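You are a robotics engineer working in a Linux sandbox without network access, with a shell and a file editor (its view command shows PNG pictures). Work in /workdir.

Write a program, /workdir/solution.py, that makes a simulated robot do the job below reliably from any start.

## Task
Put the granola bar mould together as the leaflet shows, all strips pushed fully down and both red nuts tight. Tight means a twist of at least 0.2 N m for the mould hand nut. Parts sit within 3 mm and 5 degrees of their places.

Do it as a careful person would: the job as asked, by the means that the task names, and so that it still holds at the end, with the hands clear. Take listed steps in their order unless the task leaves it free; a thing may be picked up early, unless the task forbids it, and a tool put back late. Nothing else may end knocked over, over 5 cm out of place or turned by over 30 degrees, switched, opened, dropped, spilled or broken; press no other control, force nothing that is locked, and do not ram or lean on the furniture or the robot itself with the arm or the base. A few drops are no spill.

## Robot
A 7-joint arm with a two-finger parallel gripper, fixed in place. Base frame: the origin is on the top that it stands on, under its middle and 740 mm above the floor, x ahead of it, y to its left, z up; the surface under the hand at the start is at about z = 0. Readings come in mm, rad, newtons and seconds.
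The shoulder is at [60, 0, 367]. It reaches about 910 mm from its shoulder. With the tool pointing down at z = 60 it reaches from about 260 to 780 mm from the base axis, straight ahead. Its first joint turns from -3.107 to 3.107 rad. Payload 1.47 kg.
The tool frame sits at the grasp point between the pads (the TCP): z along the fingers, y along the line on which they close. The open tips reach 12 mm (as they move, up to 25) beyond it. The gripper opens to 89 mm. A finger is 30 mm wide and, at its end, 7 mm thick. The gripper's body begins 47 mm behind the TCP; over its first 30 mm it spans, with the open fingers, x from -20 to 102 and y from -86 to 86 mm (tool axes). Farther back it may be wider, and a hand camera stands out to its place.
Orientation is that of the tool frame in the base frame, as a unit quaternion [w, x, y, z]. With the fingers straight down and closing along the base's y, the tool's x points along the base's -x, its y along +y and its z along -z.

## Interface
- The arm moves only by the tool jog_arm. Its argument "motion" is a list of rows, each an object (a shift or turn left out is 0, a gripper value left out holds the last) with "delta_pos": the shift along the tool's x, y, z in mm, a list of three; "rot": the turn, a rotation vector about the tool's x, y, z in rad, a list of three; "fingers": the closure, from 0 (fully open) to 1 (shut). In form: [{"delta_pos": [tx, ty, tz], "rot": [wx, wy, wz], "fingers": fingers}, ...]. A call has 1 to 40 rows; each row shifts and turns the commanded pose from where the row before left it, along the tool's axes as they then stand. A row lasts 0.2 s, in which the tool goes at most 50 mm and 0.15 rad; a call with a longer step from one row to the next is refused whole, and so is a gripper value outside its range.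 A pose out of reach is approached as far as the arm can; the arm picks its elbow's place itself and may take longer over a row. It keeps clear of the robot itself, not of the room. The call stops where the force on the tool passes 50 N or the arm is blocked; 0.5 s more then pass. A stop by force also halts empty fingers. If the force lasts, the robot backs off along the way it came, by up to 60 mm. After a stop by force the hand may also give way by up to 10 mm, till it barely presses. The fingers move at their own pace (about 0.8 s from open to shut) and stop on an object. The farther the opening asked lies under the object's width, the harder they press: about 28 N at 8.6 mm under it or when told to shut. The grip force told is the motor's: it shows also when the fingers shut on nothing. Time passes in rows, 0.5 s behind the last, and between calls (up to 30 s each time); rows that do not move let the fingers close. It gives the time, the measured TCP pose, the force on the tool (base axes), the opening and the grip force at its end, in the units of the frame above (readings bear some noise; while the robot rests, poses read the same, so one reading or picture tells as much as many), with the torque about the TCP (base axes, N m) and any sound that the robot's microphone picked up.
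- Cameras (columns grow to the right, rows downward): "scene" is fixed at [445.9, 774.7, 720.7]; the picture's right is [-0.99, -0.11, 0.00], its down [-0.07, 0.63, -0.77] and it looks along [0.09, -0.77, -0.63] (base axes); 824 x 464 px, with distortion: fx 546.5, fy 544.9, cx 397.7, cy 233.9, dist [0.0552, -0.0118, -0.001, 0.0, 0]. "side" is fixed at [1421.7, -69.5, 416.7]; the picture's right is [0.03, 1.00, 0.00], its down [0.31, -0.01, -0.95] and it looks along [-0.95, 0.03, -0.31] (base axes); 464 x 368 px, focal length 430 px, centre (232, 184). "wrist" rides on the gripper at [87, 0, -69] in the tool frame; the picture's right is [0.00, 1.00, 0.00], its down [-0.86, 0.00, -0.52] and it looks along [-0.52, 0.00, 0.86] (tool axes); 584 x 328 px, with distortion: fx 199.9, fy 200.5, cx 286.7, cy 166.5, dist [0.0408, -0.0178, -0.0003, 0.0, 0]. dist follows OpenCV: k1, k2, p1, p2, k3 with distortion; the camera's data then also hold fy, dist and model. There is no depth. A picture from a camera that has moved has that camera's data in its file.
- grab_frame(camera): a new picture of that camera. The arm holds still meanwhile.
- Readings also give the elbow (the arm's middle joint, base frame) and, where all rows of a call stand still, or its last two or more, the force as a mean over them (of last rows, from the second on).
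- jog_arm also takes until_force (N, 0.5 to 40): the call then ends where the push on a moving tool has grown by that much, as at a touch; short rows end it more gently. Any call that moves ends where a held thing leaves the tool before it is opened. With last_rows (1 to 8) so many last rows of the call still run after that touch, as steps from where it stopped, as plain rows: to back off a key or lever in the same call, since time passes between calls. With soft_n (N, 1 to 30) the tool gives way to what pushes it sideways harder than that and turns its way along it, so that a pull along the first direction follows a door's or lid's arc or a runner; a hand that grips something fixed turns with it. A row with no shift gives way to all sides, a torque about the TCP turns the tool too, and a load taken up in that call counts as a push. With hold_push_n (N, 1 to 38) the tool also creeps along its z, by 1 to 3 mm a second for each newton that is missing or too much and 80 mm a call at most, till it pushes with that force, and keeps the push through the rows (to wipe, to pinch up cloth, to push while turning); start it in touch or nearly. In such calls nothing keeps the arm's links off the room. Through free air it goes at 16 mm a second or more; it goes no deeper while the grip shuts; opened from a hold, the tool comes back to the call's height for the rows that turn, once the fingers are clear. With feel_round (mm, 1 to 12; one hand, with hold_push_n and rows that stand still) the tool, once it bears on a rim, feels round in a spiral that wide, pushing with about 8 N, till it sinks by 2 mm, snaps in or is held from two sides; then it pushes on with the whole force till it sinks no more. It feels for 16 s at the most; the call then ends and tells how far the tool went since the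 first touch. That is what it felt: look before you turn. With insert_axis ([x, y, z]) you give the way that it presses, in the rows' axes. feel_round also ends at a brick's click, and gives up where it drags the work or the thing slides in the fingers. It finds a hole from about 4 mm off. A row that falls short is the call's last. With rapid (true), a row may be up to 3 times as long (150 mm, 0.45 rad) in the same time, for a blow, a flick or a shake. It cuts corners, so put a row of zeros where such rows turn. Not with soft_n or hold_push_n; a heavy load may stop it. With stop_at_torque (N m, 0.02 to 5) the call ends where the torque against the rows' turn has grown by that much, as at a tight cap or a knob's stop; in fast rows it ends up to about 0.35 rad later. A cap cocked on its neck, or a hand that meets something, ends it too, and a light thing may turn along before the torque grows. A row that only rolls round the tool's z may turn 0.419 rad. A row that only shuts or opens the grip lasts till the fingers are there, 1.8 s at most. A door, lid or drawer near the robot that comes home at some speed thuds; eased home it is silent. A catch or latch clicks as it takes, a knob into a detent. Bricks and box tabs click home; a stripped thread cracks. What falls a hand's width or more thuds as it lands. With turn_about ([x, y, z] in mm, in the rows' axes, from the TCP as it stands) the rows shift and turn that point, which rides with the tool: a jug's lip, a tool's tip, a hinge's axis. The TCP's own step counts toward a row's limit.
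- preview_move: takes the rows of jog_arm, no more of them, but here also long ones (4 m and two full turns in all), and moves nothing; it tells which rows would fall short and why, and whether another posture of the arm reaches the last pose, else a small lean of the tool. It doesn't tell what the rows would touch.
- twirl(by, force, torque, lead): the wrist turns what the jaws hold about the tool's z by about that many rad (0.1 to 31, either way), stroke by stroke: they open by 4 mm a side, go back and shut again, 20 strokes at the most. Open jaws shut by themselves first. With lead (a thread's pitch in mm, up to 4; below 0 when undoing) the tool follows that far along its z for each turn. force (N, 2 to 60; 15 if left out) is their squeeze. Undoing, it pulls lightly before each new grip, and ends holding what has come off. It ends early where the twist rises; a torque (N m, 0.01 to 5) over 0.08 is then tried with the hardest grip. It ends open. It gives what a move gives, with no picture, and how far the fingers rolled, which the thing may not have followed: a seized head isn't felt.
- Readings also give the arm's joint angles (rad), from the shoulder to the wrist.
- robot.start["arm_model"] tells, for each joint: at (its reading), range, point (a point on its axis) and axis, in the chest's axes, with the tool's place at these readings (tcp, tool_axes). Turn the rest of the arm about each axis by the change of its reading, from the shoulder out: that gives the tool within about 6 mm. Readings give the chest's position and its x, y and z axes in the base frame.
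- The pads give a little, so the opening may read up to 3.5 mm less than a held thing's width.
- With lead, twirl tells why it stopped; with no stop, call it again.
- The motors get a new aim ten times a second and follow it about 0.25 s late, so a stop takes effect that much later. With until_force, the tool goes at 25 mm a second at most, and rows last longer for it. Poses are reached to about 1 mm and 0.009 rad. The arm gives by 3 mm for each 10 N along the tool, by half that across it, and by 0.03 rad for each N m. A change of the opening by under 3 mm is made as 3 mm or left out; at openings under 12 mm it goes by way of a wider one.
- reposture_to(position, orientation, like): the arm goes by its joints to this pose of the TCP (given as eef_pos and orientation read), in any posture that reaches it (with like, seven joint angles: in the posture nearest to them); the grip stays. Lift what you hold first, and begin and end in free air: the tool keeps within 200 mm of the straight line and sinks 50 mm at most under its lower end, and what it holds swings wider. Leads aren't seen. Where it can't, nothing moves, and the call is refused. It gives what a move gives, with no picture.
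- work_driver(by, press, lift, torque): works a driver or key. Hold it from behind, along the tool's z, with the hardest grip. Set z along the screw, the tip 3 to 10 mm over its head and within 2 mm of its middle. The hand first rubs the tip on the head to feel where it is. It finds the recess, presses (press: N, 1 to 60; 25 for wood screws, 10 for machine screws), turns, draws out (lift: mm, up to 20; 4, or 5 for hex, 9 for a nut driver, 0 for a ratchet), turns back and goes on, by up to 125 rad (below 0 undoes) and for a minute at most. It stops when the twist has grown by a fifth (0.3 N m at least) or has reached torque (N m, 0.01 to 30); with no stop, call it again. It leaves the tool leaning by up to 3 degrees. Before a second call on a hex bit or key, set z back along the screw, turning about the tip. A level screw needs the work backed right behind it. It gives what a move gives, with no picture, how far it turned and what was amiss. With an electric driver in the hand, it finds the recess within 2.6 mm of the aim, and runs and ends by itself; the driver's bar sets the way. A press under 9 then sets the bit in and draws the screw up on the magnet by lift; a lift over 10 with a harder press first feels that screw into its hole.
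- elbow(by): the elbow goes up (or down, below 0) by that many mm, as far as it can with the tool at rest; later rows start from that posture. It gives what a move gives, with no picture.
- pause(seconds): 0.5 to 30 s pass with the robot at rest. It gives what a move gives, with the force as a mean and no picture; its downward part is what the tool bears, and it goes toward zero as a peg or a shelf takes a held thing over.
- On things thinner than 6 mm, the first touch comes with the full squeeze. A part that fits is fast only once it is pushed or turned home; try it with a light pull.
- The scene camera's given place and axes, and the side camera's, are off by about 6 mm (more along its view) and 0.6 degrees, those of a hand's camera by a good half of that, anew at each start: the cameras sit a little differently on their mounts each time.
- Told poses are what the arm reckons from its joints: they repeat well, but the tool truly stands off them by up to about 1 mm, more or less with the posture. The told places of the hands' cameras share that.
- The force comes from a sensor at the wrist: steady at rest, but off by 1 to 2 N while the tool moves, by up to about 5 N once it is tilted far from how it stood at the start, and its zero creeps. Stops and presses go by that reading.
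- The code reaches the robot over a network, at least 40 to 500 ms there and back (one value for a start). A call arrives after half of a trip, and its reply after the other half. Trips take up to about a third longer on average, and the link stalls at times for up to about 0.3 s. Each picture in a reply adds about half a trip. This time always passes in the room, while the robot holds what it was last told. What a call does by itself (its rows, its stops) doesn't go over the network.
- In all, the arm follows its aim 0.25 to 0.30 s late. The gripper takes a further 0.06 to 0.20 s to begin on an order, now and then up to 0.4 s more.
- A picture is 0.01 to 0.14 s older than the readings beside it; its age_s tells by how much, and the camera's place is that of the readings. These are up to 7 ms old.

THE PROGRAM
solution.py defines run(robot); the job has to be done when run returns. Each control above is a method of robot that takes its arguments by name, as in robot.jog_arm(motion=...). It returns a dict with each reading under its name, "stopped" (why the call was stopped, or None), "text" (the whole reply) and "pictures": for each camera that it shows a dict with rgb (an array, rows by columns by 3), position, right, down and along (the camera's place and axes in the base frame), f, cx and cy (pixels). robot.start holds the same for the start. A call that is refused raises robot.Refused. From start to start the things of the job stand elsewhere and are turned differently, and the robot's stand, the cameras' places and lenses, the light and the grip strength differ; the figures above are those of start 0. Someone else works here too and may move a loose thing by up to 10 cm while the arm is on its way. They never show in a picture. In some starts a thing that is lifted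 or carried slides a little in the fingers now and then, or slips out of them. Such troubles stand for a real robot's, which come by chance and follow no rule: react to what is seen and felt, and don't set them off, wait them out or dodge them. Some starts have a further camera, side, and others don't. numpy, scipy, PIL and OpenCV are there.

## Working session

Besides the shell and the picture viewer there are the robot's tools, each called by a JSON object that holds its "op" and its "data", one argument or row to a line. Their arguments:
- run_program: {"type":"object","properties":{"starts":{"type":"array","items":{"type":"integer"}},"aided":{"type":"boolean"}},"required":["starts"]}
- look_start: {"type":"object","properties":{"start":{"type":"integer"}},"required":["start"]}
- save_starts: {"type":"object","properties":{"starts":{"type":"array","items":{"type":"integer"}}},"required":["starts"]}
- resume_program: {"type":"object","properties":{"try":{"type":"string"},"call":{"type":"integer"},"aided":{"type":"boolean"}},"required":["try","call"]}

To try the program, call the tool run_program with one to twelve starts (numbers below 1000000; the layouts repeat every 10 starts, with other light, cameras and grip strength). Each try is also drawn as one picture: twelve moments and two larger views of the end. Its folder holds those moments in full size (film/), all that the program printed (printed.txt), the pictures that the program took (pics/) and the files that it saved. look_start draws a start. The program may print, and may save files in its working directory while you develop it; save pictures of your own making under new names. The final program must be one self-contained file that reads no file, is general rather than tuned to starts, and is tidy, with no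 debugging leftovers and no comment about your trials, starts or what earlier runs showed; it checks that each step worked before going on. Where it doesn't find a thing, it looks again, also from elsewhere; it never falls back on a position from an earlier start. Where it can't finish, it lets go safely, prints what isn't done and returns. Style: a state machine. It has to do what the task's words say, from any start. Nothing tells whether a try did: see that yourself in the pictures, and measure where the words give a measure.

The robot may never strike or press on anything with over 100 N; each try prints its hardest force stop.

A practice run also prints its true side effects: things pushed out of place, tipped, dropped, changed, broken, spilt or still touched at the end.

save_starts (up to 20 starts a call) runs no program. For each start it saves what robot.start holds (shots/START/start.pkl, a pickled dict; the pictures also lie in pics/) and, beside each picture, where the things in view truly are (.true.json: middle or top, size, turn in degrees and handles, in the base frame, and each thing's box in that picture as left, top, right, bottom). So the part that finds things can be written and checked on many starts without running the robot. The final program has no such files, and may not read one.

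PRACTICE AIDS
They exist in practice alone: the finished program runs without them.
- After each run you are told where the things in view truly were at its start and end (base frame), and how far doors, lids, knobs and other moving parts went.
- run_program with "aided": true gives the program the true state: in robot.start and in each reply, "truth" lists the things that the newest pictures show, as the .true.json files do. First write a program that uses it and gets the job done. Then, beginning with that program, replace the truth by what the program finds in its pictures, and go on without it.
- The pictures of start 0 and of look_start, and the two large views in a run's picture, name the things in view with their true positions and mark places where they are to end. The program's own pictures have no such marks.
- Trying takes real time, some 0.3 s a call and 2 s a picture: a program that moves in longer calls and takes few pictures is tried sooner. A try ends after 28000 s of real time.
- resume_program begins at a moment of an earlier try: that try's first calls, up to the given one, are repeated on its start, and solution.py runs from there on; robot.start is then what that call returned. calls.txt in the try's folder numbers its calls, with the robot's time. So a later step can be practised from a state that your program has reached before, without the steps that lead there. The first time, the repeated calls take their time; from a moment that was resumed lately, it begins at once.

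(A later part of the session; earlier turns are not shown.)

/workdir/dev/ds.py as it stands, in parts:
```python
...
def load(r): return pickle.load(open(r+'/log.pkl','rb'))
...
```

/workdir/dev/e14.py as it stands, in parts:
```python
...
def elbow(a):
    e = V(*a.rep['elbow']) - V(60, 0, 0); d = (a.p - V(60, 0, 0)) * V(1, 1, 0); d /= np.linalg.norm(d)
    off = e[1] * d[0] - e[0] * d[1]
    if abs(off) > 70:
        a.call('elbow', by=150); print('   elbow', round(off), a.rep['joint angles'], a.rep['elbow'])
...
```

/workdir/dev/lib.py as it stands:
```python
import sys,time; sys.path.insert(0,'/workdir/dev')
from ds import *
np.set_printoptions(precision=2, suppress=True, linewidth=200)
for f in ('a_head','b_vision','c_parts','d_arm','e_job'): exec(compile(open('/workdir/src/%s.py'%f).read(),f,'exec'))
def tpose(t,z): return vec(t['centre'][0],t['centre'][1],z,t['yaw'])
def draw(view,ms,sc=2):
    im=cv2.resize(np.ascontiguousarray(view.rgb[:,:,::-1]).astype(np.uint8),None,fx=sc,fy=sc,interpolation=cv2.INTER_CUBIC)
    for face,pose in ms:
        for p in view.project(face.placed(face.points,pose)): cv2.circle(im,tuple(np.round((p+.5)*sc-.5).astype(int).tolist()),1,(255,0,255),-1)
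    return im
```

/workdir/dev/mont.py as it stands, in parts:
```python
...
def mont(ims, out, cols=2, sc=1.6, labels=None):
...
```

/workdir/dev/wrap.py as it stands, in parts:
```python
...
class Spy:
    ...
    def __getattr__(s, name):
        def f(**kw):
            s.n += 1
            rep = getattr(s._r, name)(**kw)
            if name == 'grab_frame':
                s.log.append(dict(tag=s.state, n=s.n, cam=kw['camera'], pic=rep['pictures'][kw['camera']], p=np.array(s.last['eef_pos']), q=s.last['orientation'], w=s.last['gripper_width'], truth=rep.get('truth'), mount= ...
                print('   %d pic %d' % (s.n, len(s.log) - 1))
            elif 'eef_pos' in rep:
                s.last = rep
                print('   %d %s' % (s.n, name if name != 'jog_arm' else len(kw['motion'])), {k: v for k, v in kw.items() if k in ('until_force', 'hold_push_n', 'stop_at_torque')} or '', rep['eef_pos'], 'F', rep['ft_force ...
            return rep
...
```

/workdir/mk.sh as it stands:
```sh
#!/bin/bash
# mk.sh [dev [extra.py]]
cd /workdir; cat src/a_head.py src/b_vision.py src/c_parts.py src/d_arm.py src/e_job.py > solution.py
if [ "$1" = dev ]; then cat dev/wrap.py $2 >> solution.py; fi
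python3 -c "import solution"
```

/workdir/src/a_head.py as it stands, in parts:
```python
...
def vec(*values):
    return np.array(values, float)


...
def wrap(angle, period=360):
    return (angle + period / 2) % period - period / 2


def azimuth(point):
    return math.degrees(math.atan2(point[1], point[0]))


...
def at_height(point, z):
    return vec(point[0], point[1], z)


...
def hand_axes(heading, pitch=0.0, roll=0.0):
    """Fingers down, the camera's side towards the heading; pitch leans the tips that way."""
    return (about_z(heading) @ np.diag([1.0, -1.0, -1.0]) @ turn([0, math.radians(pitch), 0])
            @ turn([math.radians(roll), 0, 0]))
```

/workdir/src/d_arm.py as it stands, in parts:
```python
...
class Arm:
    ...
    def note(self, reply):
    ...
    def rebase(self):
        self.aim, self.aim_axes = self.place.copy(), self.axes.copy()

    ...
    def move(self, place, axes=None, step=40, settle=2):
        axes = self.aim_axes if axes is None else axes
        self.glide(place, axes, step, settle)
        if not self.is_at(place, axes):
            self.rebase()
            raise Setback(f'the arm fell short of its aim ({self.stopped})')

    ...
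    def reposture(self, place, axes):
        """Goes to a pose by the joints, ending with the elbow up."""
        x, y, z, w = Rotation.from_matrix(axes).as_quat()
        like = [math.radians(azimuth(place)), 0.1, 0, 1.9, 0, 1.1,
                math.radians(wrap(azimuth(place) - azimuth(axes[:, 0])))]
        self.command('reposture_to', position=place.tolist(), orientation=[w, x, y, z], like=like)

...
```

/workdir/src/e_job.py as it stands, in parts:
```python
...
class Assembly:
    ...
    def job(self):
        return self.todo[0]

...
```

View /workdir/runs/023_start23/film.png

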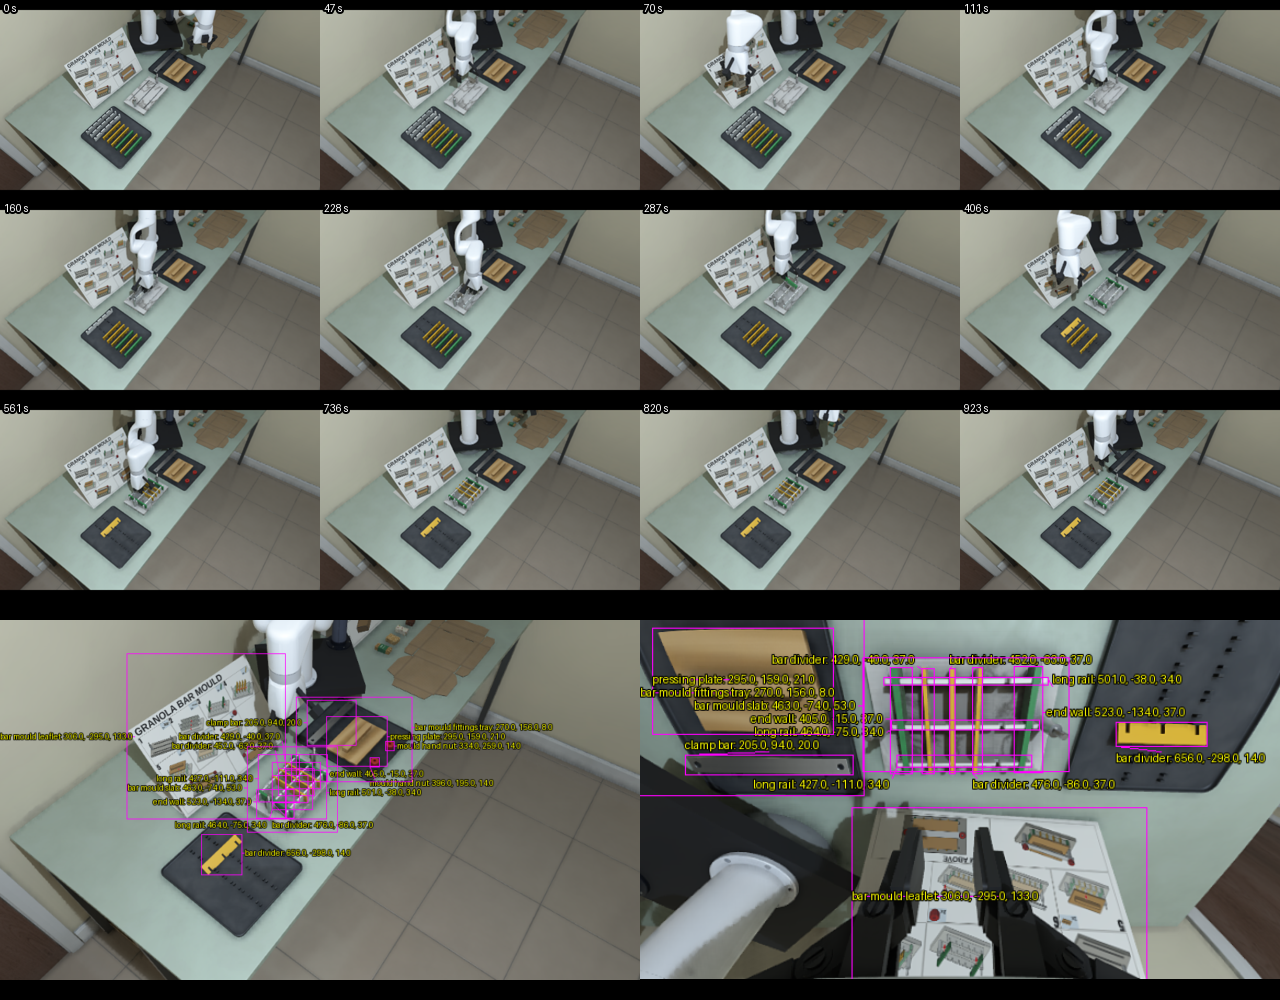

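```bash
cd /workdir; sed -n 446,470p runs/023_start23/out.txt | cut -c1-200; echo; sed -n 270,276p runs/023_start23/out.txt | cut -c1-200; for s in 22 24 26 29 30; do echo "== $s"; grep -n "^AIM:\|^CHECK:\|^GRASP:\|^SEAT:\|^SEEK:\|slipped" runs/023_start$s/out.txt | cut -c1-150; done
```

```text
   351 4  [417.4, -49.6, 280.7] F [0.2, -0.5, 0.8] Tz -0.01 w 88.8 t 659.1  
   352 9  [410.6, -34.7, 340.3] F [-0.3, 0.0, 0.3] Tz 0.03 w 88.8 t 662.1  
   353 pic 60
   354 10  [410.5, -33.6, 339.8] F [-0.4, 0.0, 0.9] Tz 0.0 w 88.8 t 665.8  
   355 pic 61
   356 17  [410.4, -33.7, 340.4] F [0.0, -0.4, -0.2] Tz 0.03 w 88.8 t 670.9  
   357 elbow  [410.3, -33.8, 340.3] F [0.0, -0.3, -0.1] Tz 0.02 w 88.8 t 672.1  
   358 pic 62
   359 11  [450.0, -0.1, 339.4] F [-0.4, -0.2, 0.3] Tz 0.04 w 88.8 t 676.0  
   360 pic 63
   361 9  [286.5, 200.7, 339.1] F [-0.3, -0.2, 0.7] Tz 0.02 w 88.8 t 679.6  
   362 pic 64
   363 16  [604.0, -242.4, 338.4] F [-0.4, 0.1, 0.1] Tz 0.02 w 88.8 t 684.5  
   364 pic 65
   365 22  [136.8, 376.1, 342.0] F [-0.4, -0.2, 0.7] Tz -0.01 w 88.8 t 690.7  
   366 elbow  [136.9, 376.0, 341.6] F [-0.4, 0.0, 0.8] Tz -0.01 w 88.8 t 692.1  
   367 pic 66
   368 22  [180.8, 192.0, 360.0] F [-0.6, -0.4, 1.7] Tz 0.0 w 88.8 t 696.5 stopped in row 7: the arm was blocked (upper arm on something outside); the 
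   369 reposture_to  [191.0, 201.9, 360.3] F [-0.3, 0.2, 0.8] Tz -0.01 w 88.8 t 698.8 the arm was blocked; the commanded pose is now the measured one 
   370 18  [202.7, 194.3, 358.8] F [-0.4, 0.1, 0.5] Tz 0.01 w 88.8 t 701.0 stopped in row 2: the arm was blocked (upper arm on something outside); the 
SEEK: the arm fell short of its aim (stopped in row 2: the arm was blocked (upper arm on something outside); the commanded pose is now the measured one)
STATE SEEK divider call 370 
   371 1  [202.7, 194.4, 358.8] F [-0.5, -0.1, 0.8] Tz 0.02 w 88.8 t 701.9  
   372 10  [410.5, -34.0, 340.2] F [-0.3, -0.1, 0.2] Tz 0.03 w 88.8 t 704.7  
   373 elbow  [410.4, -33.8, 340.2] F [-0.3, -0.1, 0.1] Tz 0.03 w 88.8 t 706.1  

  fit grasp [ 680.99 -294.82   32.68  132.38] [0.79 0.64 1.   1.  ] 
   213 2  [663.7, -276.0, 62.7] F [-0.1, -0.4, -0.1] Tz -0.01 w 4.8 t 398.8  
STATE CARRY divider call 213 
   214 4  [664.8, -276.1, 180.8] F [0.1, -0.4, 1.9] Tz -0.02 w 0.0 t 400.2 stopped in row 4: the held thing left the tool; the commanded pose is now t 
divider: slipped out of the fingers in CARRY
STATE SEEK divider call 214 
   215 1  [665.1, -276.3, 180.8] F [-0.1, -0.7, 0.1] Tz 0.01 w 88.8 t 402.2  
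== 22
492:AIM: the arm fell short of its aim (None)
== 24
492:AIM: the arm fell short of its aim (None)
== 26
494:CHECK: the arm fell short of its aim (None)
515:AIM: the clamp bar is no longer where it was seen
== 29
500:GRASP: the fingers did not shut on the nut
== 30
497:GRASP: the fingers did not shut on the nut
```

```bash
cd /workdir; sed -n 480,506p runs/023_start22/out.txt | cut -c1-200; echo; sed -n 476,535p runs/023_start26/out.txt | cut -c1-200; echo; sed -n 486,520p runs/023_start29/out.txt | cut -c1-200;
```

```text
clamp bar is in place
STATE SEEK nut call 377 
   378 2  [463.0, -74.7, 179.4] F [-0.5, -0.1, 0.3] Tz 0.01 w 0.0 t 632.2  
   379 1  [463.3, -74.4, 179.4] F [-0.3, 0.0, 0.2] Tz 0.02 w 88.8 t 633.8  
   380 4  [464.0, -74.0, 280.2] F [-0.3, -0.1, 0.1] Tz 0.01 w 88.8 t 635.1  
   381 11  [375.2, 155.7, 339.9] F [-0.4, -0.5, 0.3] Tz 0.02 w 88.8 t 638.8  
   382 elbow  [375.2, 155.7, 339.9] F [-0.4, -0.5, 0.3] Tz 0.01 w 88.8 t 639.7  
   383 pic 53
STATE AIM nut call 383 (array([412.67, 181.36,  23.32,   0.  ]), 0.79, array([1., 1., 1., 1.]))
   384 7  [356.5, 126.0, 179.8] F [-0.3, 0.0, 0.5] Tz 0.01 w 88.8 t 641.8  
   385 elbow  [356.7, 126.0, 180.0] F [-0.3, 0.1, 0.3] Tz 0.01 w 88.8 t 642.9  
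   386 4  [356.1, 126.1, 139.0] F [-0.3, -0.2, 0.5] Tz 0.02 w 88.8 t 643.9  
AIM: the arm fell short of its aim (None)
STATE SEEK nut call 386 
   387 2  [355.7, 125.4, 179.8] F [-0.1, 0.2, 0.2] Tz 0.01 w 88.8 t 644.9  
   388 1  [355.7, 125.5, 179.7] F [-0.1, 0.1, 0.1] Tz 0.02 w 88.8 t 645.6  
   389 4  [355.6, 125.6, 280.2] F [-0.4, -0.1, 0.2] Tz 0.01 w 88.8 t 647.0  
   390 6  [365.8, 161.3, 340.1] F [-0.3, -0.5, 0.2] Tz 0.01 w 88.8 t 648.8  
   391 elbow  [365.8, 161.3, 340.1] F [-0.3, -0.4, 0.2] Tz 0.0 w 88.8 t 649.6  
   392 pic 54
STATE AIM nut call 392 (array([363.75, 256.28,  23.33,   0.  ]), 0.78, array([1., 1., 1., 1.]))
   393 8  [325.0, 210.3, 258.0] F [-0.1, -0.2, 0.4] Tz 0.01 w 88.8 t 651.1  
   394 2  [324.7, 210.1, 309.4] F [-0.2, -0.1, 0.1] Tz 0.0 w 88.8 t 652.1  
   395 reposture_to  [284.6, 256.6, 310.5] F [-0.4, -0.1, 0.2] Tz 0.01 w 88.8 t 656.5  
   396 6  [284.2, 257.8, 179.7] F [-0.2, 0.0, 0.4] Tz 0.01 w 88.8 t 658.2  
   397 4  [284.7, 256.8, 105.6] F [-0.3, 0.1, 0.1] Tz 0.01 w 88.8 t 659.6  
   398 pic 55

   375 20 {'hold_push_n': 10} [481.6, -94.7, 101.7] F [-0.4, 1.5, 10.6] Tz 0.05 w 25.5 t 674.4  
   376 1  [481.1, -93.9, 101.6] F [2.2, 1.0, 0.8] Tz 0.02 w 25.5 t 675.3  
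   377 3  [480.0, -93.0, 102.0] F [6.1, 2.9, -1.5] Tz -0.04 w 25.5 t 676.6  
   378 9 {'until_force': 5} [480.0, -93.0, 101.7] F [3.9, 1.3, -0.6] Tz -0.01 w 25.5 t 677.9 stopped in row 3: the force on the tool changed by as much as was asked; th 
   379 20 {'hold_push_n': 10} [480.0, -93.0, 101.5] F [-0.6, 0.2, 11.1] Tz 0.1 w 25.5 t 682.5  
   380 1  [480.0, -93.0, 101.5] F [4.8, -0.5, -1.8] Tz -0.07 w 25.5 t 683.4  
   381 3  [481.2, -94.3, 101.3] F [1.1, 2.1, 0.2] Tz 0.07 w 25.5 t 684.7  
   382 8 {'until_force': 5} [481.3, -94.4, 101.2] F [0.8, 1.4, 0.7] Tz 0.06 w 25.5 t 685.9 stopped in row 3: the force on the tool changed by as much as was asked; th 
   383 20 {'hold_push_n': 10} [481.4, -94.6, 95.9] F [1.4, 0.5, 7.3] Tz 0.12 w 25.5 t 690.6  
   384 1  [481.4, -94.5, 95.8] F [0.4, 0.7, 0.8] Tz 0.01 w 40.0 t 692.8  
STATE CHECK clamp bar call 384 
   385 3  [479.6, -93.6, 131.4] F [0.6, 0.6, 0.6] Tz 0.0 w 40.0 t 694.0  
   386 1  [459.7, -74.8, 130.7] F [-0.6, 0.8, 0.4] Tz 0.01 w 40.0 t 694.9  
   387 3  [460.0, -75.2, 120.2] F [0.7, 0.7, 0.7] Tz 0.01 w 40.0 t 696.1  
   388 1  [459.9, -75.2, 120.2] F [0.5, 0.6, 0.8] Tz 0.01 w 0.0 t 697.4  
   389 16 {'until_force': 8} [459.9, -74.6, 112.1] F [-0.3, 0.8, 3.0] Tz 0.01 w 0.0 t 699.8 stopped in row 9: the force on the tool changed by as much as was asked; th 
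   390 15 {'hold_push_n': 18} [459.9, -74.8, 111.9] F [-0.8, 1.4, 20.5] Tz -0.03 w 0.0 t 703.5  
   391 1  [455.7, -74.3, 114.9] F [0.6, 0.9, 0.7] Tz 0.01 w 0.0 t 704.4  
CHECK: the arm fell short of its aim (None)
STATE SEEK clamp bar call 391 
   392 3  [456.1, -74.5, 179.6] F [0.7, 0.2, -0.2] Tz 0.01 w 0.0 t 705.6  
   393 1  [456.3, -74.7, 179.7] F [0.9, 0.7, 0.2] Tz 0.01 w 88.9 t 707.3  
   394 4  [456.1, -75.4, 279.8] F [0.8, 0.7, 0.1] Tz 0.01 w 88.9 t 708.9  
   395 11  [318.4, 120.6, 340.7] F [0.5, 0.3, 0.7] Tz 0.0 w 88.9 t 712.7  
   396 elbow  [318.4, 120.5, 340.6] F [0.3, 0.3, 0.7] Tz -0.01 w 88.9 t 713.8  
   397 pic 53
   398 10  [317.2, 121.6, 340.5] F [0.0, 1.3, 0.9] Tz -0.01 w 88.9 t 717.0  
   399 elbow  [317.2, 121.6, 340.5] F [0.0, 1.1, 1.0] Tz -0.01 w 88.9 t 718.0  
   400 pic 54
   401 17  [316.9, 121.3, 340.1] F [1.1, 0.0, 0.8] Tz -0.03 w 88.9 t 723.3  
   402 elbow  [316.9, 121.3, 340.1] F [1.1, 0.1, 0.7] Tz -0.03 w 88.9 t 724.3  
   403 pic 55
   404 7  [450.2, 0.4, 340.2] F [0.6, 0.5, 0.7] Tz -0.03 w 88.9 t 727.7  
   405 elbow  [450.1, 0.2, 339.7] F [0.5, 0.1, 1.0] Tz 0.0 w 88.9 t 728.9  
   406 pic 56
STATE AIM clamp bar call 406 (array([464.14, -74.78,  86.52, 135.32]), 0.52, array([0.93, 0.93, 1.  , 0.5 ]))
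   407 9  [483.7, -94.1, 180.1] F [0.6, 0.9, 0.7] Tz 0.02 w 88.9 t 732.8  
   408 elbow  [484.7, -94.3, 181.0] F [0.9, 0.5, 0.7] Tz 0.01 w 88.9 t 734.2  
   409 pic 57
AIM: the clamp bar is no longer where it was seen
STATE SEEK clamp bar call 409 
   410 1  [484.6, -94.3, 180.7] F [0.9, 0.6, 0.4] Tz 0.01 w 88.9 t 735.4  
   411 4  [484.4, -94.6, 279.6] F [0.4, 1.2, 0.8] Tz 0.0 w 88.9 t 736.8  
   412 8  [414.2, -66.4, 339.3] F [0.8, 0.4, 0.8] Tz -0.03 w 88.9 t 739.1  
   413 elbow  [414.6, -66.3, 338.9] F [0.6, 0.3, 0.9] Tz -0.02 w 88.9 t 740.5  
   414 pic 58
STATE AIM clamp bar call 414 (array([460.77, -74.58,  83.23, 135.21]), 0.53, array([0.88, 0.97, 1.  , 0.  ]))
   415 8  [480.8, -94.1, 180.0] F [0.8, 0.8, 1.0] Tz 0.01 w 88.9 t 744.1  
   416 pic 59
STATE GRASP clamp bar call 416 (array([460.92, -74.09,  85.75, 135.22]), 0.48, array([0.67, 0.95, 1.  , 0.67]))
   417 1  [480.6, -94.1, 180.0] F [1.0, 0.7, 0.8] Tz 0.01 w 42.1 t 745.8  
   418 1  [480.6, -94.1, 180.0] F [0.9, 0.6, 0.7] Tz 0.01 w 42.1 t 746.6  
   419 4  [480.2, -93.7, 125.1] F [0.7, 1.0, 0.8] Tz 0.01 w 42.1 t 748.1  
   420 10 {'until_force': 7} [480.2, -93.8, 95.9] F [0.7, 0.4, 0.5] Tz 0.01 w 42.1 t 750.8  
   421 1  [480.4, -93.6, 96.1] F [1.4, 1.9, 0.7] Tz -0.04 w 26.0 t 752.6  
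   422 pic 60
  fit grasp [461.16 -74.48  83.83 135.11] [0.72 0.83 0.   0.   0.   0.  ] 
   423 2  [480.5, -93.4, 117.8] F [1.5, 1.4, -1.0] Tz 0.01 w 26.0 t 753.9  
STATE CARRY clamp bar call 423 
   424 3  [480.6, -93.9, 180.6] F [0.7, 0.6, -0.6] Tz 0.0 w 26.0 t 755.1  

   381 1  [293.3, 227.0, 310.2] F [0.1, 0.1, -0.4] Tz -0.02 w 88.8 t 681.4  
   382 reposture_to  [281.2, 206.5, 310.6] F [0.1, 0.0, -0.1] Tz -0.01 w 88.8 t 685.5  
   383 6  [279.2, 206.8, 179.5] F [-0.1, 0.0, -0.4] Tz 0.0 w 88.8 t 687.4  
   384 4  [280.7, 206.6, 105.8] F [0.3, -0.1, -0.4] Tz 0.0 w 88.8 t 688.9  
   385 pic 54
STATE GRASP nut call 385 (array([337.56, 262.5 ,  24.23,  -0.  ]), 0.85, array([1., 1., 1., 1.]))
   386 1  [280.8, 206.6, 105.8] F [0.3, 0.1, -0.1] Tz 0.0 w 42.4 t 690.5  
   387 2  [338.2, 262.7, 105.1] F [0.6, 0.6, -0.4] Tz -0.01 w 42.4 t 691.7  
   388 4  [336.9, 262.6, 62.0] F [0.1, 0.3, -0.4] Tz 0.0 w 42.4 t 693.2  
   389 10 {'until_force': 7} [337.1, 262.9, 32.2] F [0.0, 0.0, 0.0] Tz 0.0 w 42.4 t 695.9  
   390 1  [337.0, 262.8, 32.1] F [-0.1, 0.0, -0.1] Tz 0.0 w 0.0 t 697.4  
   391 pic 55
  fit grasp [335.31 261.48  23.8   -0.  ] [0.   0.   0.25 0.  ] 
   392 1  [337.0, 262.8, 32.1] F [0.1, 0.1, 0.0] Tz 0.0 w 42.0 t 699.0  
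GRASP: the fingers did not shut on the nut
STATE SEEK nut call 392 
   393 5  [336.6, 263.5, 179.3] F [0.3, -0.3, -0.1] Tz 0.0 w 42.0 t 700.8  
   394 1  [337.5, 262.9, 179.1] F [0.1, -0.2, 0.0] Tz 0.0 w 88.8 t 702.3  
   395 4  [337.0, 262.6, 279.0] F [-0.2, -0.1, -0.4] Tz 0.0 w 88.8 t 703.9  
   396 5  [297.7, 231.8, 338.5] F [0.2, 0.1, -0.3] Tz -0.01 w 88.8 t 705.6  
   397 elbow  [297.7, 232.0, 339.4] F [0.0, -0.1, -0.2] Tz -0.02 w 88.8 t 706.7  
   398 pic 56
STATE AIM nut call 398 (array([398.51, 196.48,  23.81,  -0.  ]), 0.8, array([1., 1., 1., 1.]))
   399 8  [319.7, 196.7, 180.1] F [0.1, 0.1, 0.0] Tz 0.0 w 88.8 t 709.2  
   400 4  [319.6, 197.2, 106.3] F [-0.2, -0.2, -0.1] Tz -0.01 w 88.8 t 710.7  
   401 pic 57
STATE GRASP nut call 401 (array([398.69, 196.3 ,  24.29,   0.  ]), 0.85, array([1., 1., 1., 1.]))
   402 1  [319.5, 197.1, 106.3] F [-0.1, -0.1, -0.4] Tz 0.0 w 42.4 t 712.4  
   403 2  [399.2, 195.5, 105.8] F [0.1, 0.1, -0.3] Tz -0.01 w 42.4 t 713.5  
   404 4  [398.5, 196.4, 62.7] F [0.0, 0.2, -0.1] Tz 0.0 w 42.4 t 715.0  
   405 10 {'until_force': 7} [398.7, 196.6, 34.3] F [-1.6, -0.8, 4.0] Tz 0.03 w 42.4 t 717.7  
   406 1  [399.7, 197.9, 35.6] F [-1.2, 1.0, 6.8] Tz 0.01 w 26.8 t 719.0  
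   407 pic 58
  fit grasp [399.67 197.63  23.19  -0.  ] [0.88 0.5  0.38 0.75] 
   408 2  [398.5, 195.9, 54.4] F [0.0, -0.1, -0.6] Tz -0.01 w 26.8 t 720.3  
```

```bash
cd /workdir; grep -H "held thing left" runs/*/out.txt runs/*/printed.txt 2>/dev/null | cut -c1-170; cat runs/023_start23/calls.txt | sed -n 212,218p | cut -c1-200; python3 - <<'E'
import pickle,glob
f=glob.glob('/workdir/shots/*/start.pkl')[0]
s=pickle.load(open(f,'rb')); print(s.keys())
import json; print(json.dumps(s['arm_model'])[:1500])
E
```

```text
runs/019_start11/out.txt:go [ 661.4 -277.7   61.8] err [ 0.08 -0.24  0.7 ] [1.95 0.89 1.37] F [0.2, 0.1, 0.6] T [-0.02, 0.03, 0.01] w 0.0 17.9 t 228.0 stopped in row 3: t
runs/019_start11/out.txt:   LOST bar divider at [ 661.4 -277.7   61.8] stopped in row 3: the held thing left the tool; the commanded pose is now the measured one
runs/019_start12/out.txt:go [ 665.8 -209.8  152.5] err [  6.35  -0.35 -27.5 ] [-0.29  3.29  1.69] F [-0.5, 0.2, -0.7] T [-0.05, -0.06, -0.02] w 0.0 21.0 t 313.3 stopped i
runs/019_start12/out.txt:   LOST bar divider at [ 665.8 -209.8  152.5] stopped in row 4: the held thing left the tool; the commanded pose is now the measured one
runs/019_start13/out.txt:go [ 699.7 -206.5  181.8] err [0.29 0.06 1.8 ] [-4.46 -0.92  1.07] F [-0.1, -0.1, 0.1] T [0.0, 0.0, 0.0] w 0.0 22.5 t 181.2 stopped in row 7: the
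runs/019_start13/out.txt:   LOST end wall at [ 699.7 -206.5  181.8] stopped in row 7: the held thing left the tool; the commanded pose is now the measured one
runs/021_start27/out.txt:   291 2  [646.3, -253.3, 62.5] F [-1.2, 1.3, -0.1] Tz -0.01 w 0.0 t 514.8 stopped in row 2: the held thing left the tool; the commanded pose is 
runs/023_start23/out.txt:   136 2  [730.1, -209.6, 64.1] F [0.3, -0.6, -0.3] Tz 0.02 w 0.0 t 257.6 stopped in row 2: the held thing left the tool; the commanded pose is n
runs/023_start23/out.txt:   214 4  [664.8, -276.1, 180.8] F [0.1, -0.4, 1.9] Tz -0.02 w 0.0 t 400.2 stopped in row 4: the held thing left the tool; the commanded pose is 
runs/011_start0/printed.txt:roll 3.2 [386.5   3.8 137.4]  F [0.1, -0.1, 1.0] T [0.07, 0.01, 0.0] w 0.0 22.6 t 347.9 stopped in row 2: the held thing left the tool; the co
runs/012_start6/printed.txt:go [ 643.9 -256.7  179.2] err [-0.83  0.11 -0.8 ] [-0.69 -1.44 -0.75] F [-0.2, 0.0, 0.0] T [0.01, -0.01, 0.0] w 0.0 22.7 t 162.5 stopped in ro
runs/012_start6/printed.txt:   LOST bar divider at [ 643.9 -256.7  179.2] stopped in row 5: the held thing left the tool; the commanded pose is now the measured one
212 397.6 s grab_frame
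213 398.8 s jog_arm
214 400.2 s jog_arm
215 402.2 s jog_arm
216 403.7 s jog_arm
217 405.7 s jog_arm
218 405.9 s grab_frame
dict_keys(['stopped', 'text', 'time', 'eef_pos', 'orientation', 'ft_force', 'torque', 'gripper_width', 'grip_force', 'joint angles', 'elbow', 'chest position', 'chest axes', 'pictures', 'arm_model'])
{"at": [-0.65747, -0.1946, 0.13265, 2.25706, 0.0288, 1.07826, 2.60106], "range": [[-3.05433, 3.05433], [-2.02458, 2.05949], [-3.05433, 3.05433], [-0.05236, 3.15905], [-3.05433, 3.05433], [-1.65806, 3.10669], [-3.05433, 3.05433]], "point": [[60.0, 0.0, 0.0], [60.0, 0.0, 0.0], [15.1, 34.6, 287.5], [59.8, 8.9, 297.6], [351.0, -163.4, 203.7], [351.0, -163.4, 203.7], [416.1, -202.6, 106.6]], "axis": [[0.0, 0.0, 1.0], [0.6111, 0.7915, 0.0], [-0.1531, 0.1182, 0.9811], [0.5031, 0.8639, -0.0256], [0.755, -0.4537, -0.4734], [0.515, 0.8572, -0.0002], [-0.0006, 0.0001, -1.0]], "slides": [false, false, false, false, false, false, false], "tcp": [416.0, -202.5, -43.2], "tool_axes": [[-1.0, 0.0004, 0.0006], [0.0004, 1.0, 0.0001], [-0.0006, 0.0001, -1.0]]}
```

```bash
cd /workdir/dev; cat ds.py mont.py; python3 - <<'E'
from lib import *
import glob
ims=[];lab=[]
for r in ('019_start12','019_start13','019_start8','019_start14','012_start6','019_start11'):
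    fs=sorted(glob.glob('/workdir/runs/%s/film/*'%r)); print(r,[f.split('/')[-1] for f in fs][-3:])
E
```

```text
import glob, pickle, numpy as np, cv2, sys
sys.path.insert(0,'/workdir/dev')
from mont import mont
RUNS=sorted(glob.glob('/workdir/runs/012_*'))+sorted(glob.glob('/workdir/runs/019_*'))
def load(r): return pickle.load(open(r+'/log.pkl','rb'))
def bgr(e): return np.ascontiguousarray(e['pic']['rgb'][:,:,::-1])
import sys, cv2, numpy as np, pickle
def mont(ims, out, cols=2, sc=1.6, labels=None):
    o=[]
    for i,im in enumerate(ims):
        im=cv2.resize(im,None,fx=sc,fy=sc,interpolation=cv2.INTER_CUBIC)
        if labels: cv2.putText(im,str(labels[i]),(5,20),0,0.6,(0,0,255),2)
        o.append(im)
    H=max(i.shape[0] for i in o); W=max(i.shape[1] for i in o)
    o=[cv2.copyMakeBorder(i,0,H-i.shape[0],0,W-i.shape[1],cv2.BORDER_CONSTANT) for i in o]
    while len(o)%cols: o.append(o[0]*0)
    cv2.imwrite(out,np.vstack([np.hstack(o[i:i+cols]) for i in range(0,len(o),cols)]))
if __name__=='__main__':
    L=pickle.load(open(sys.argv[1]+'/log.pkl','rb'))
    idx=[int(x) for x in sys.argv[3].split(',')]
    sc=float(sys.argv[4]) if len(sys.argv)>4 else 1.6
    cols=int(sys.argv[5]) if len(sys.argv)>5 else 2
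    mont([np.ascontiguousarray(L[i]['pic']['rgb'][:,:,::-1]) for i in idx], sys.argv[2], cols, sc, ['%d %s'%(i,L[i]['tag']) for i in idx])
019_start12 ['09_336s.png', '10_420s.png', '11_512s.png']
019_start13 ['09_334s.png', '10_436s.png', '11_529s.png']
019_start8 ['09_335s.png', '10_417s.png', '11_501s.png']
019_start14 ['09_334s.png', '10_394s.png', '11_480s.png']
012_start6 ['09_235s.png', '10_277s.png', '11_344s.png']
019_start11 ['09_403s.png', '10_479s.png', '11_521s.png']
```

```bash
cd /workdir/dev; python3 - <<'E'
from lib import *
import glob
ims=[];lab=[]
for r in ('019_start12','019_start13','019_start8','019_start14','012_start6','023_start23'):
    f=sorted(glob.glob('/workdir/runs/%s/film/*'%r))[-1]
    im=cv2.imread(f); print(im.shape)
    ims.append(im); lab.append(r)
mont(ims,'/workdir/v/a.png',2,0.9,lab)
E
```

```text
(400, 640, 3)
(400, 640, 3)
(400, 640, 3)
(400, 640, 3)
(400, 640, 3)
(400, 640, 3)
```

View /workdir/v/a.png

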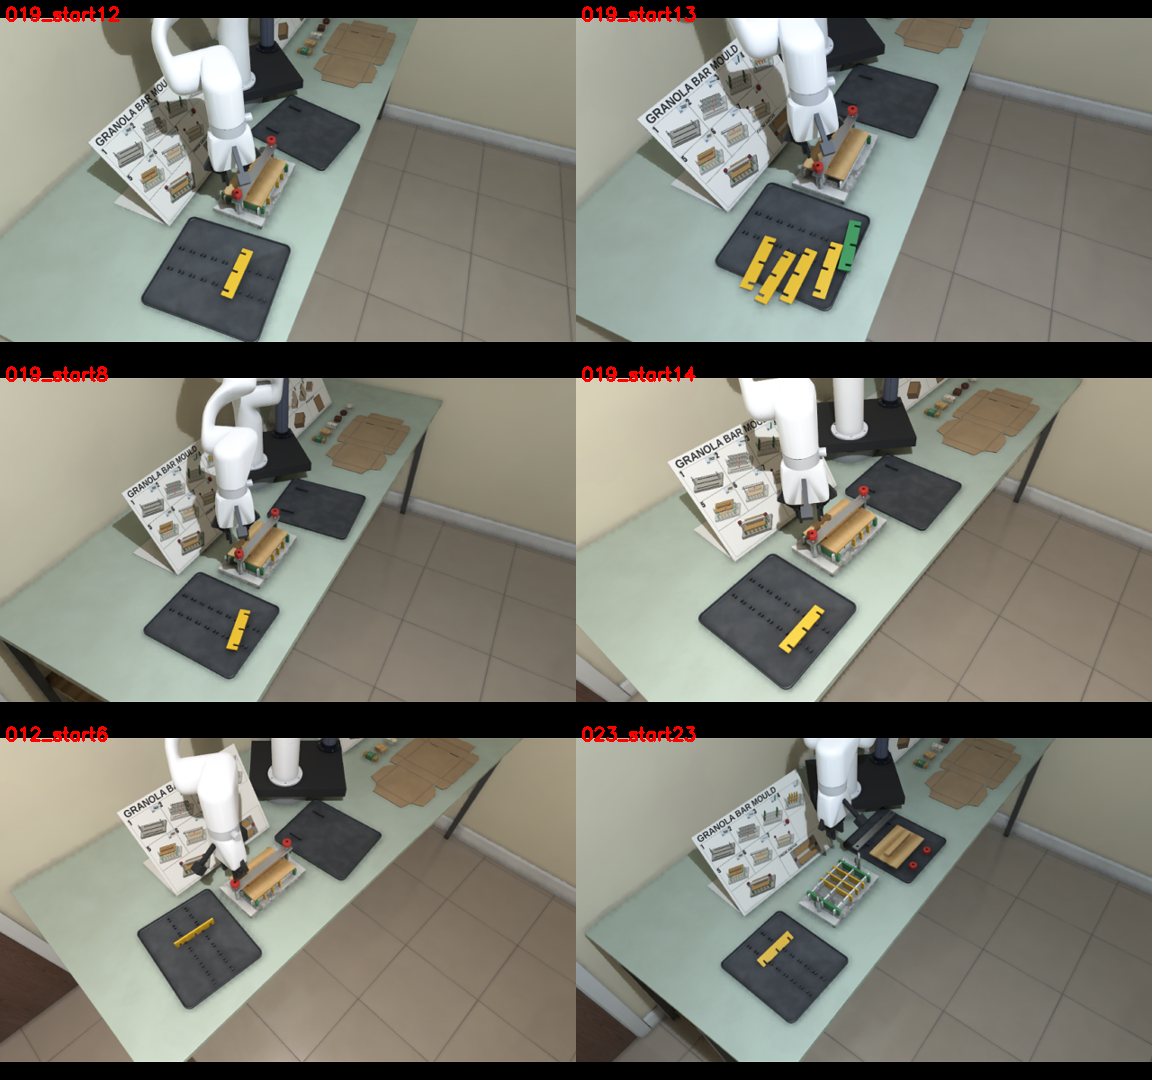

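```bash
cd /workdir; python3 - <<'E'
s=open('dev/wrap.py').read()
s=s.replace("""'t', rep['time'], (rep['stopped'] or '')[:75], rep.get('heard') or '')""","""'t', rep['time'], 'J', np.round(np.degrees(rep['joint angles'])).astype(int), (rep['stopped'] or '')[:75], rep.get('heard') or '')""")
open('dev/wrap.py','w').write(s)
E
cat > dev/x2.py <<'E'
def dev_main(job):
    a = job.arm; r = job.robot
    print('R', np.degrees(r.start['joint angles']), r.start['elbow'], a.place, azimuth(a.axes[:,0]))
    rep = r._r.preview_move(motion=[{'delta_pos':[0,0,40]}]); print('R', rep['text'])
    rep = r._r.elbow(by=150); print('R', rep['text'][:900])
    a.note(rep); a.rebase()
    a.move(at_height(a.aim, 300))
    for pl, h in (((356,126,300),45),):
        a.reposture(vec(*pl), hand_axes(h)); print('R', np.degrees(a.reply['joint angles']), a.reply['elbow'])
        a.move(at_height(a.aim, 106)); print('R', np.degrees(a.reply['joint angles']), a.reply['elbow'])
E
./mk.sh dev dev/x2.py
```

```text
(no output)
```

{"op": "resume_program", "data": {
  "try": "023_start22",
  "call": 386
}}

```text
start 22: the program ran to its end; ended at 653 s after 5 calls; force stops 0; side effects: none; picture: runs/024_start22/film.png
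truly, at the start (base frame, mm): end wall middle [769.0, -154.0, 19.0], turned 140.0 degrees; bar divider middle [749.0, -178.0, 19.0], turned 140.0 degrees; end wall middle [729.0, -201.0, 19.0], turned 140.0 degrees; bar divider middle [708.0, -225.0, 19.0], turned 140.0 degrees; bar divider middle [688.0, -249.0, 19.0], turned 140.0 degrees; bar divider middle [668.0, -272.0, 19.0], turned 140.0 degrees; long rail middle [648.0, -296.0, 22.0], turned 140.0 degrees; long rail middle [628.0, -319.0, 22.0], turned 140.0 degrees; long rail middle [608.0, -343.0, 22.0], turned 140.0 degrees; pressing plate middle [306.0, 165.0, 21.0], turned 123.0 degrees; clamp bar middle [205.0, 118.0, 20.0], turned 123.0 degrees; mould hand nut middle [412.0, 181.0, 14.0], turned 123.0 degrees; mould hand nut middle [363.0, 257.0, 14.0], turned 123.0 degrees; bar mould fittings tray middle [281.0, 167.0, 8.0], turned 123.0 degrees
truly, at the end (base frame, mm): end wall middle [404.0, -14.0, 37.0], turned -135.0 degrees; bar divider middle [498.0, -108.0, 37.0], turned -135.0 degrees; end wall middle [522.0, -133.0, 37.0], turned -135.0 degrees; bar divider middle [475.0, -85.0, 37.0], turned -135.0 degrees; bar divider middle [452.0, -62.0, 37.0], turned -135.0 degrees; bar divider middle [428.0, -39.0, 37.0], turned -135.0 degrees; long rail middle [500.0, -37.0, 34.0], turned 135.0 degrees; long rail middle [426.0, -110.0, 34.0], turned 135.0 degrees; long rail middle [463.0, -73.0, 34.0], turned 135.0 degrees; pressing plate middle [464.0, -74.0, 62.0], turned 135.0 degrees; clamp bar middle [463.0, -74.0, 83.0], turned 135.0 degrees; mould hand nut middle [412.0, 181.0, 14.0], turned 123.0 degrees; mould hand nut middle [363.0, 257.0, 14.0], turned 123.0 degrees; bar mould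 fittings tray middle [281.0, 167.0, 8.0], turned 123.0 degrees; bar mould slab middle [463.0, -74.0, 53.0], turned 135.0 degrees; bar mould leaflet middle [289.0, -258.0, 133.0], turned 134.0 degrees
orientation: [-0.001, 0.924, 0.384, -0.002]
ft_force: [-0.3, -0.2, 0.5]
torque: [0.03, -0.06, 0.01]
gripper_width: 88.8
grip_force: 0.1
joint angles: [2.077, 1.703, -1.651, 2.639, 1.56, 1.73, -1.346]
elbow: [-35.1, 279.9, 332.0]
out of reach, approached as far as the arm can: row 1
chest position: [0.2, 0.0, 366.8]
chest axes: [[1.0, 0.0, 0.0], [0.0, 1.0, 0.0], [0.0, 0.0, 1.0]]
R [ 46.7  -30.08 -21.77 147.42 -12.09  61.08 -11.4 ] [2.1, -89.8, 644.9]
R [ 50.82   3.78 -26.53 159.4    5.9   17.3  -26.13] [120.1, 37.0, 656.0]
```

```bash
cd /workdir; cat runs/024_start22/out.txt | cut -c1-250; grep -c elbow runs/023_start*/out.txt
```

```text
R [119.    97.57 -94.71 151.2   89.38  99.12 -77.12] [-35.1, 279.9, 332.0] [355.8 126.1 138.9] 45.13438318834279
R would fall short: row 1 (row 1: the arm would meet the robot's body; short by 19.0 mm and 0.0 rad; another posture of the arm reaches the last pose)
R time: 644.8
eef_pos: [355.8, 126.0, 138.8]
orientation: [-0.001, 0.924, 0.384, -0.002]
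ft_force: [-0.3, -0.2, 0.5]
torque: [0.03, -0.06, 0.01]
gripper_width: 88.8
grip_force: 0.1
joint angles: [2.077, 1.703, -1.651, 2.639, 1.56, 1.73, -1.346]
elbow: [-35.1, 279.9, 332.0]
out of reach, approached as far as the arm can: row 1
chest position: [0.2, 0.0, 366.8]
chest axes: [[1.0, 0.0, 0.0], [0.0, 1.0, 0.0], [0.0, 0.0, 1.0]]
   1 7  [356.0, 125.9, 299.9] F [-0.2, 0.0, 0.2] Tz 0.01 w 88.8 t 646.8 J [ 111   89 -122  140   63  109  -80]  
   2 reposture_to  [356.5, 126.3, 301.0] F [-0.4, 0.1, 0.2] Tz 0.01 w 88.8 t 650.7 J [ 47 -30 -22 147 -12  61 -11]  
R [ 46.7  -30.08 -21.77 147.42 -12.09  61.08 -11.4 ] [2.1, -89.8, 644.9]
   3 7  [355.4, 125.7, 105.7] F [-0.3, 0.0, 0.3] Tz 0.01 w 88.8 t 652.7 J [ 51   4 -27 159   6  17 -26]  
R [ 50.82   3.78 -26.53 159.4    5.9   17.3  -26.13] [120.1, 37.0, 656.0]
runs/023_start22/out.txt:9
runs/023_start23/out.txt:11
runs/023_start24/out.txt:8
runs/023_start26/out.txt:11
runs/023_start28/out.txt:7
runs/023_start29/out.txt:8
runs/023_start30/out.txt:5
runs/023_start31/out.txt:7
```

```bash
cd /workdir/dev; python3 - <<'E'
from lib import *
import glob
fs=sorted(glob.glob('/workdir/runs/023_start22/film/*'))
mont([cv2.imread(f) for f in fs[5:11]],'/workdir/v/a.png',3,0.7,[f.split('/')[-1] for f in fs[5:11]])
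E
```

```text
(no output)
```

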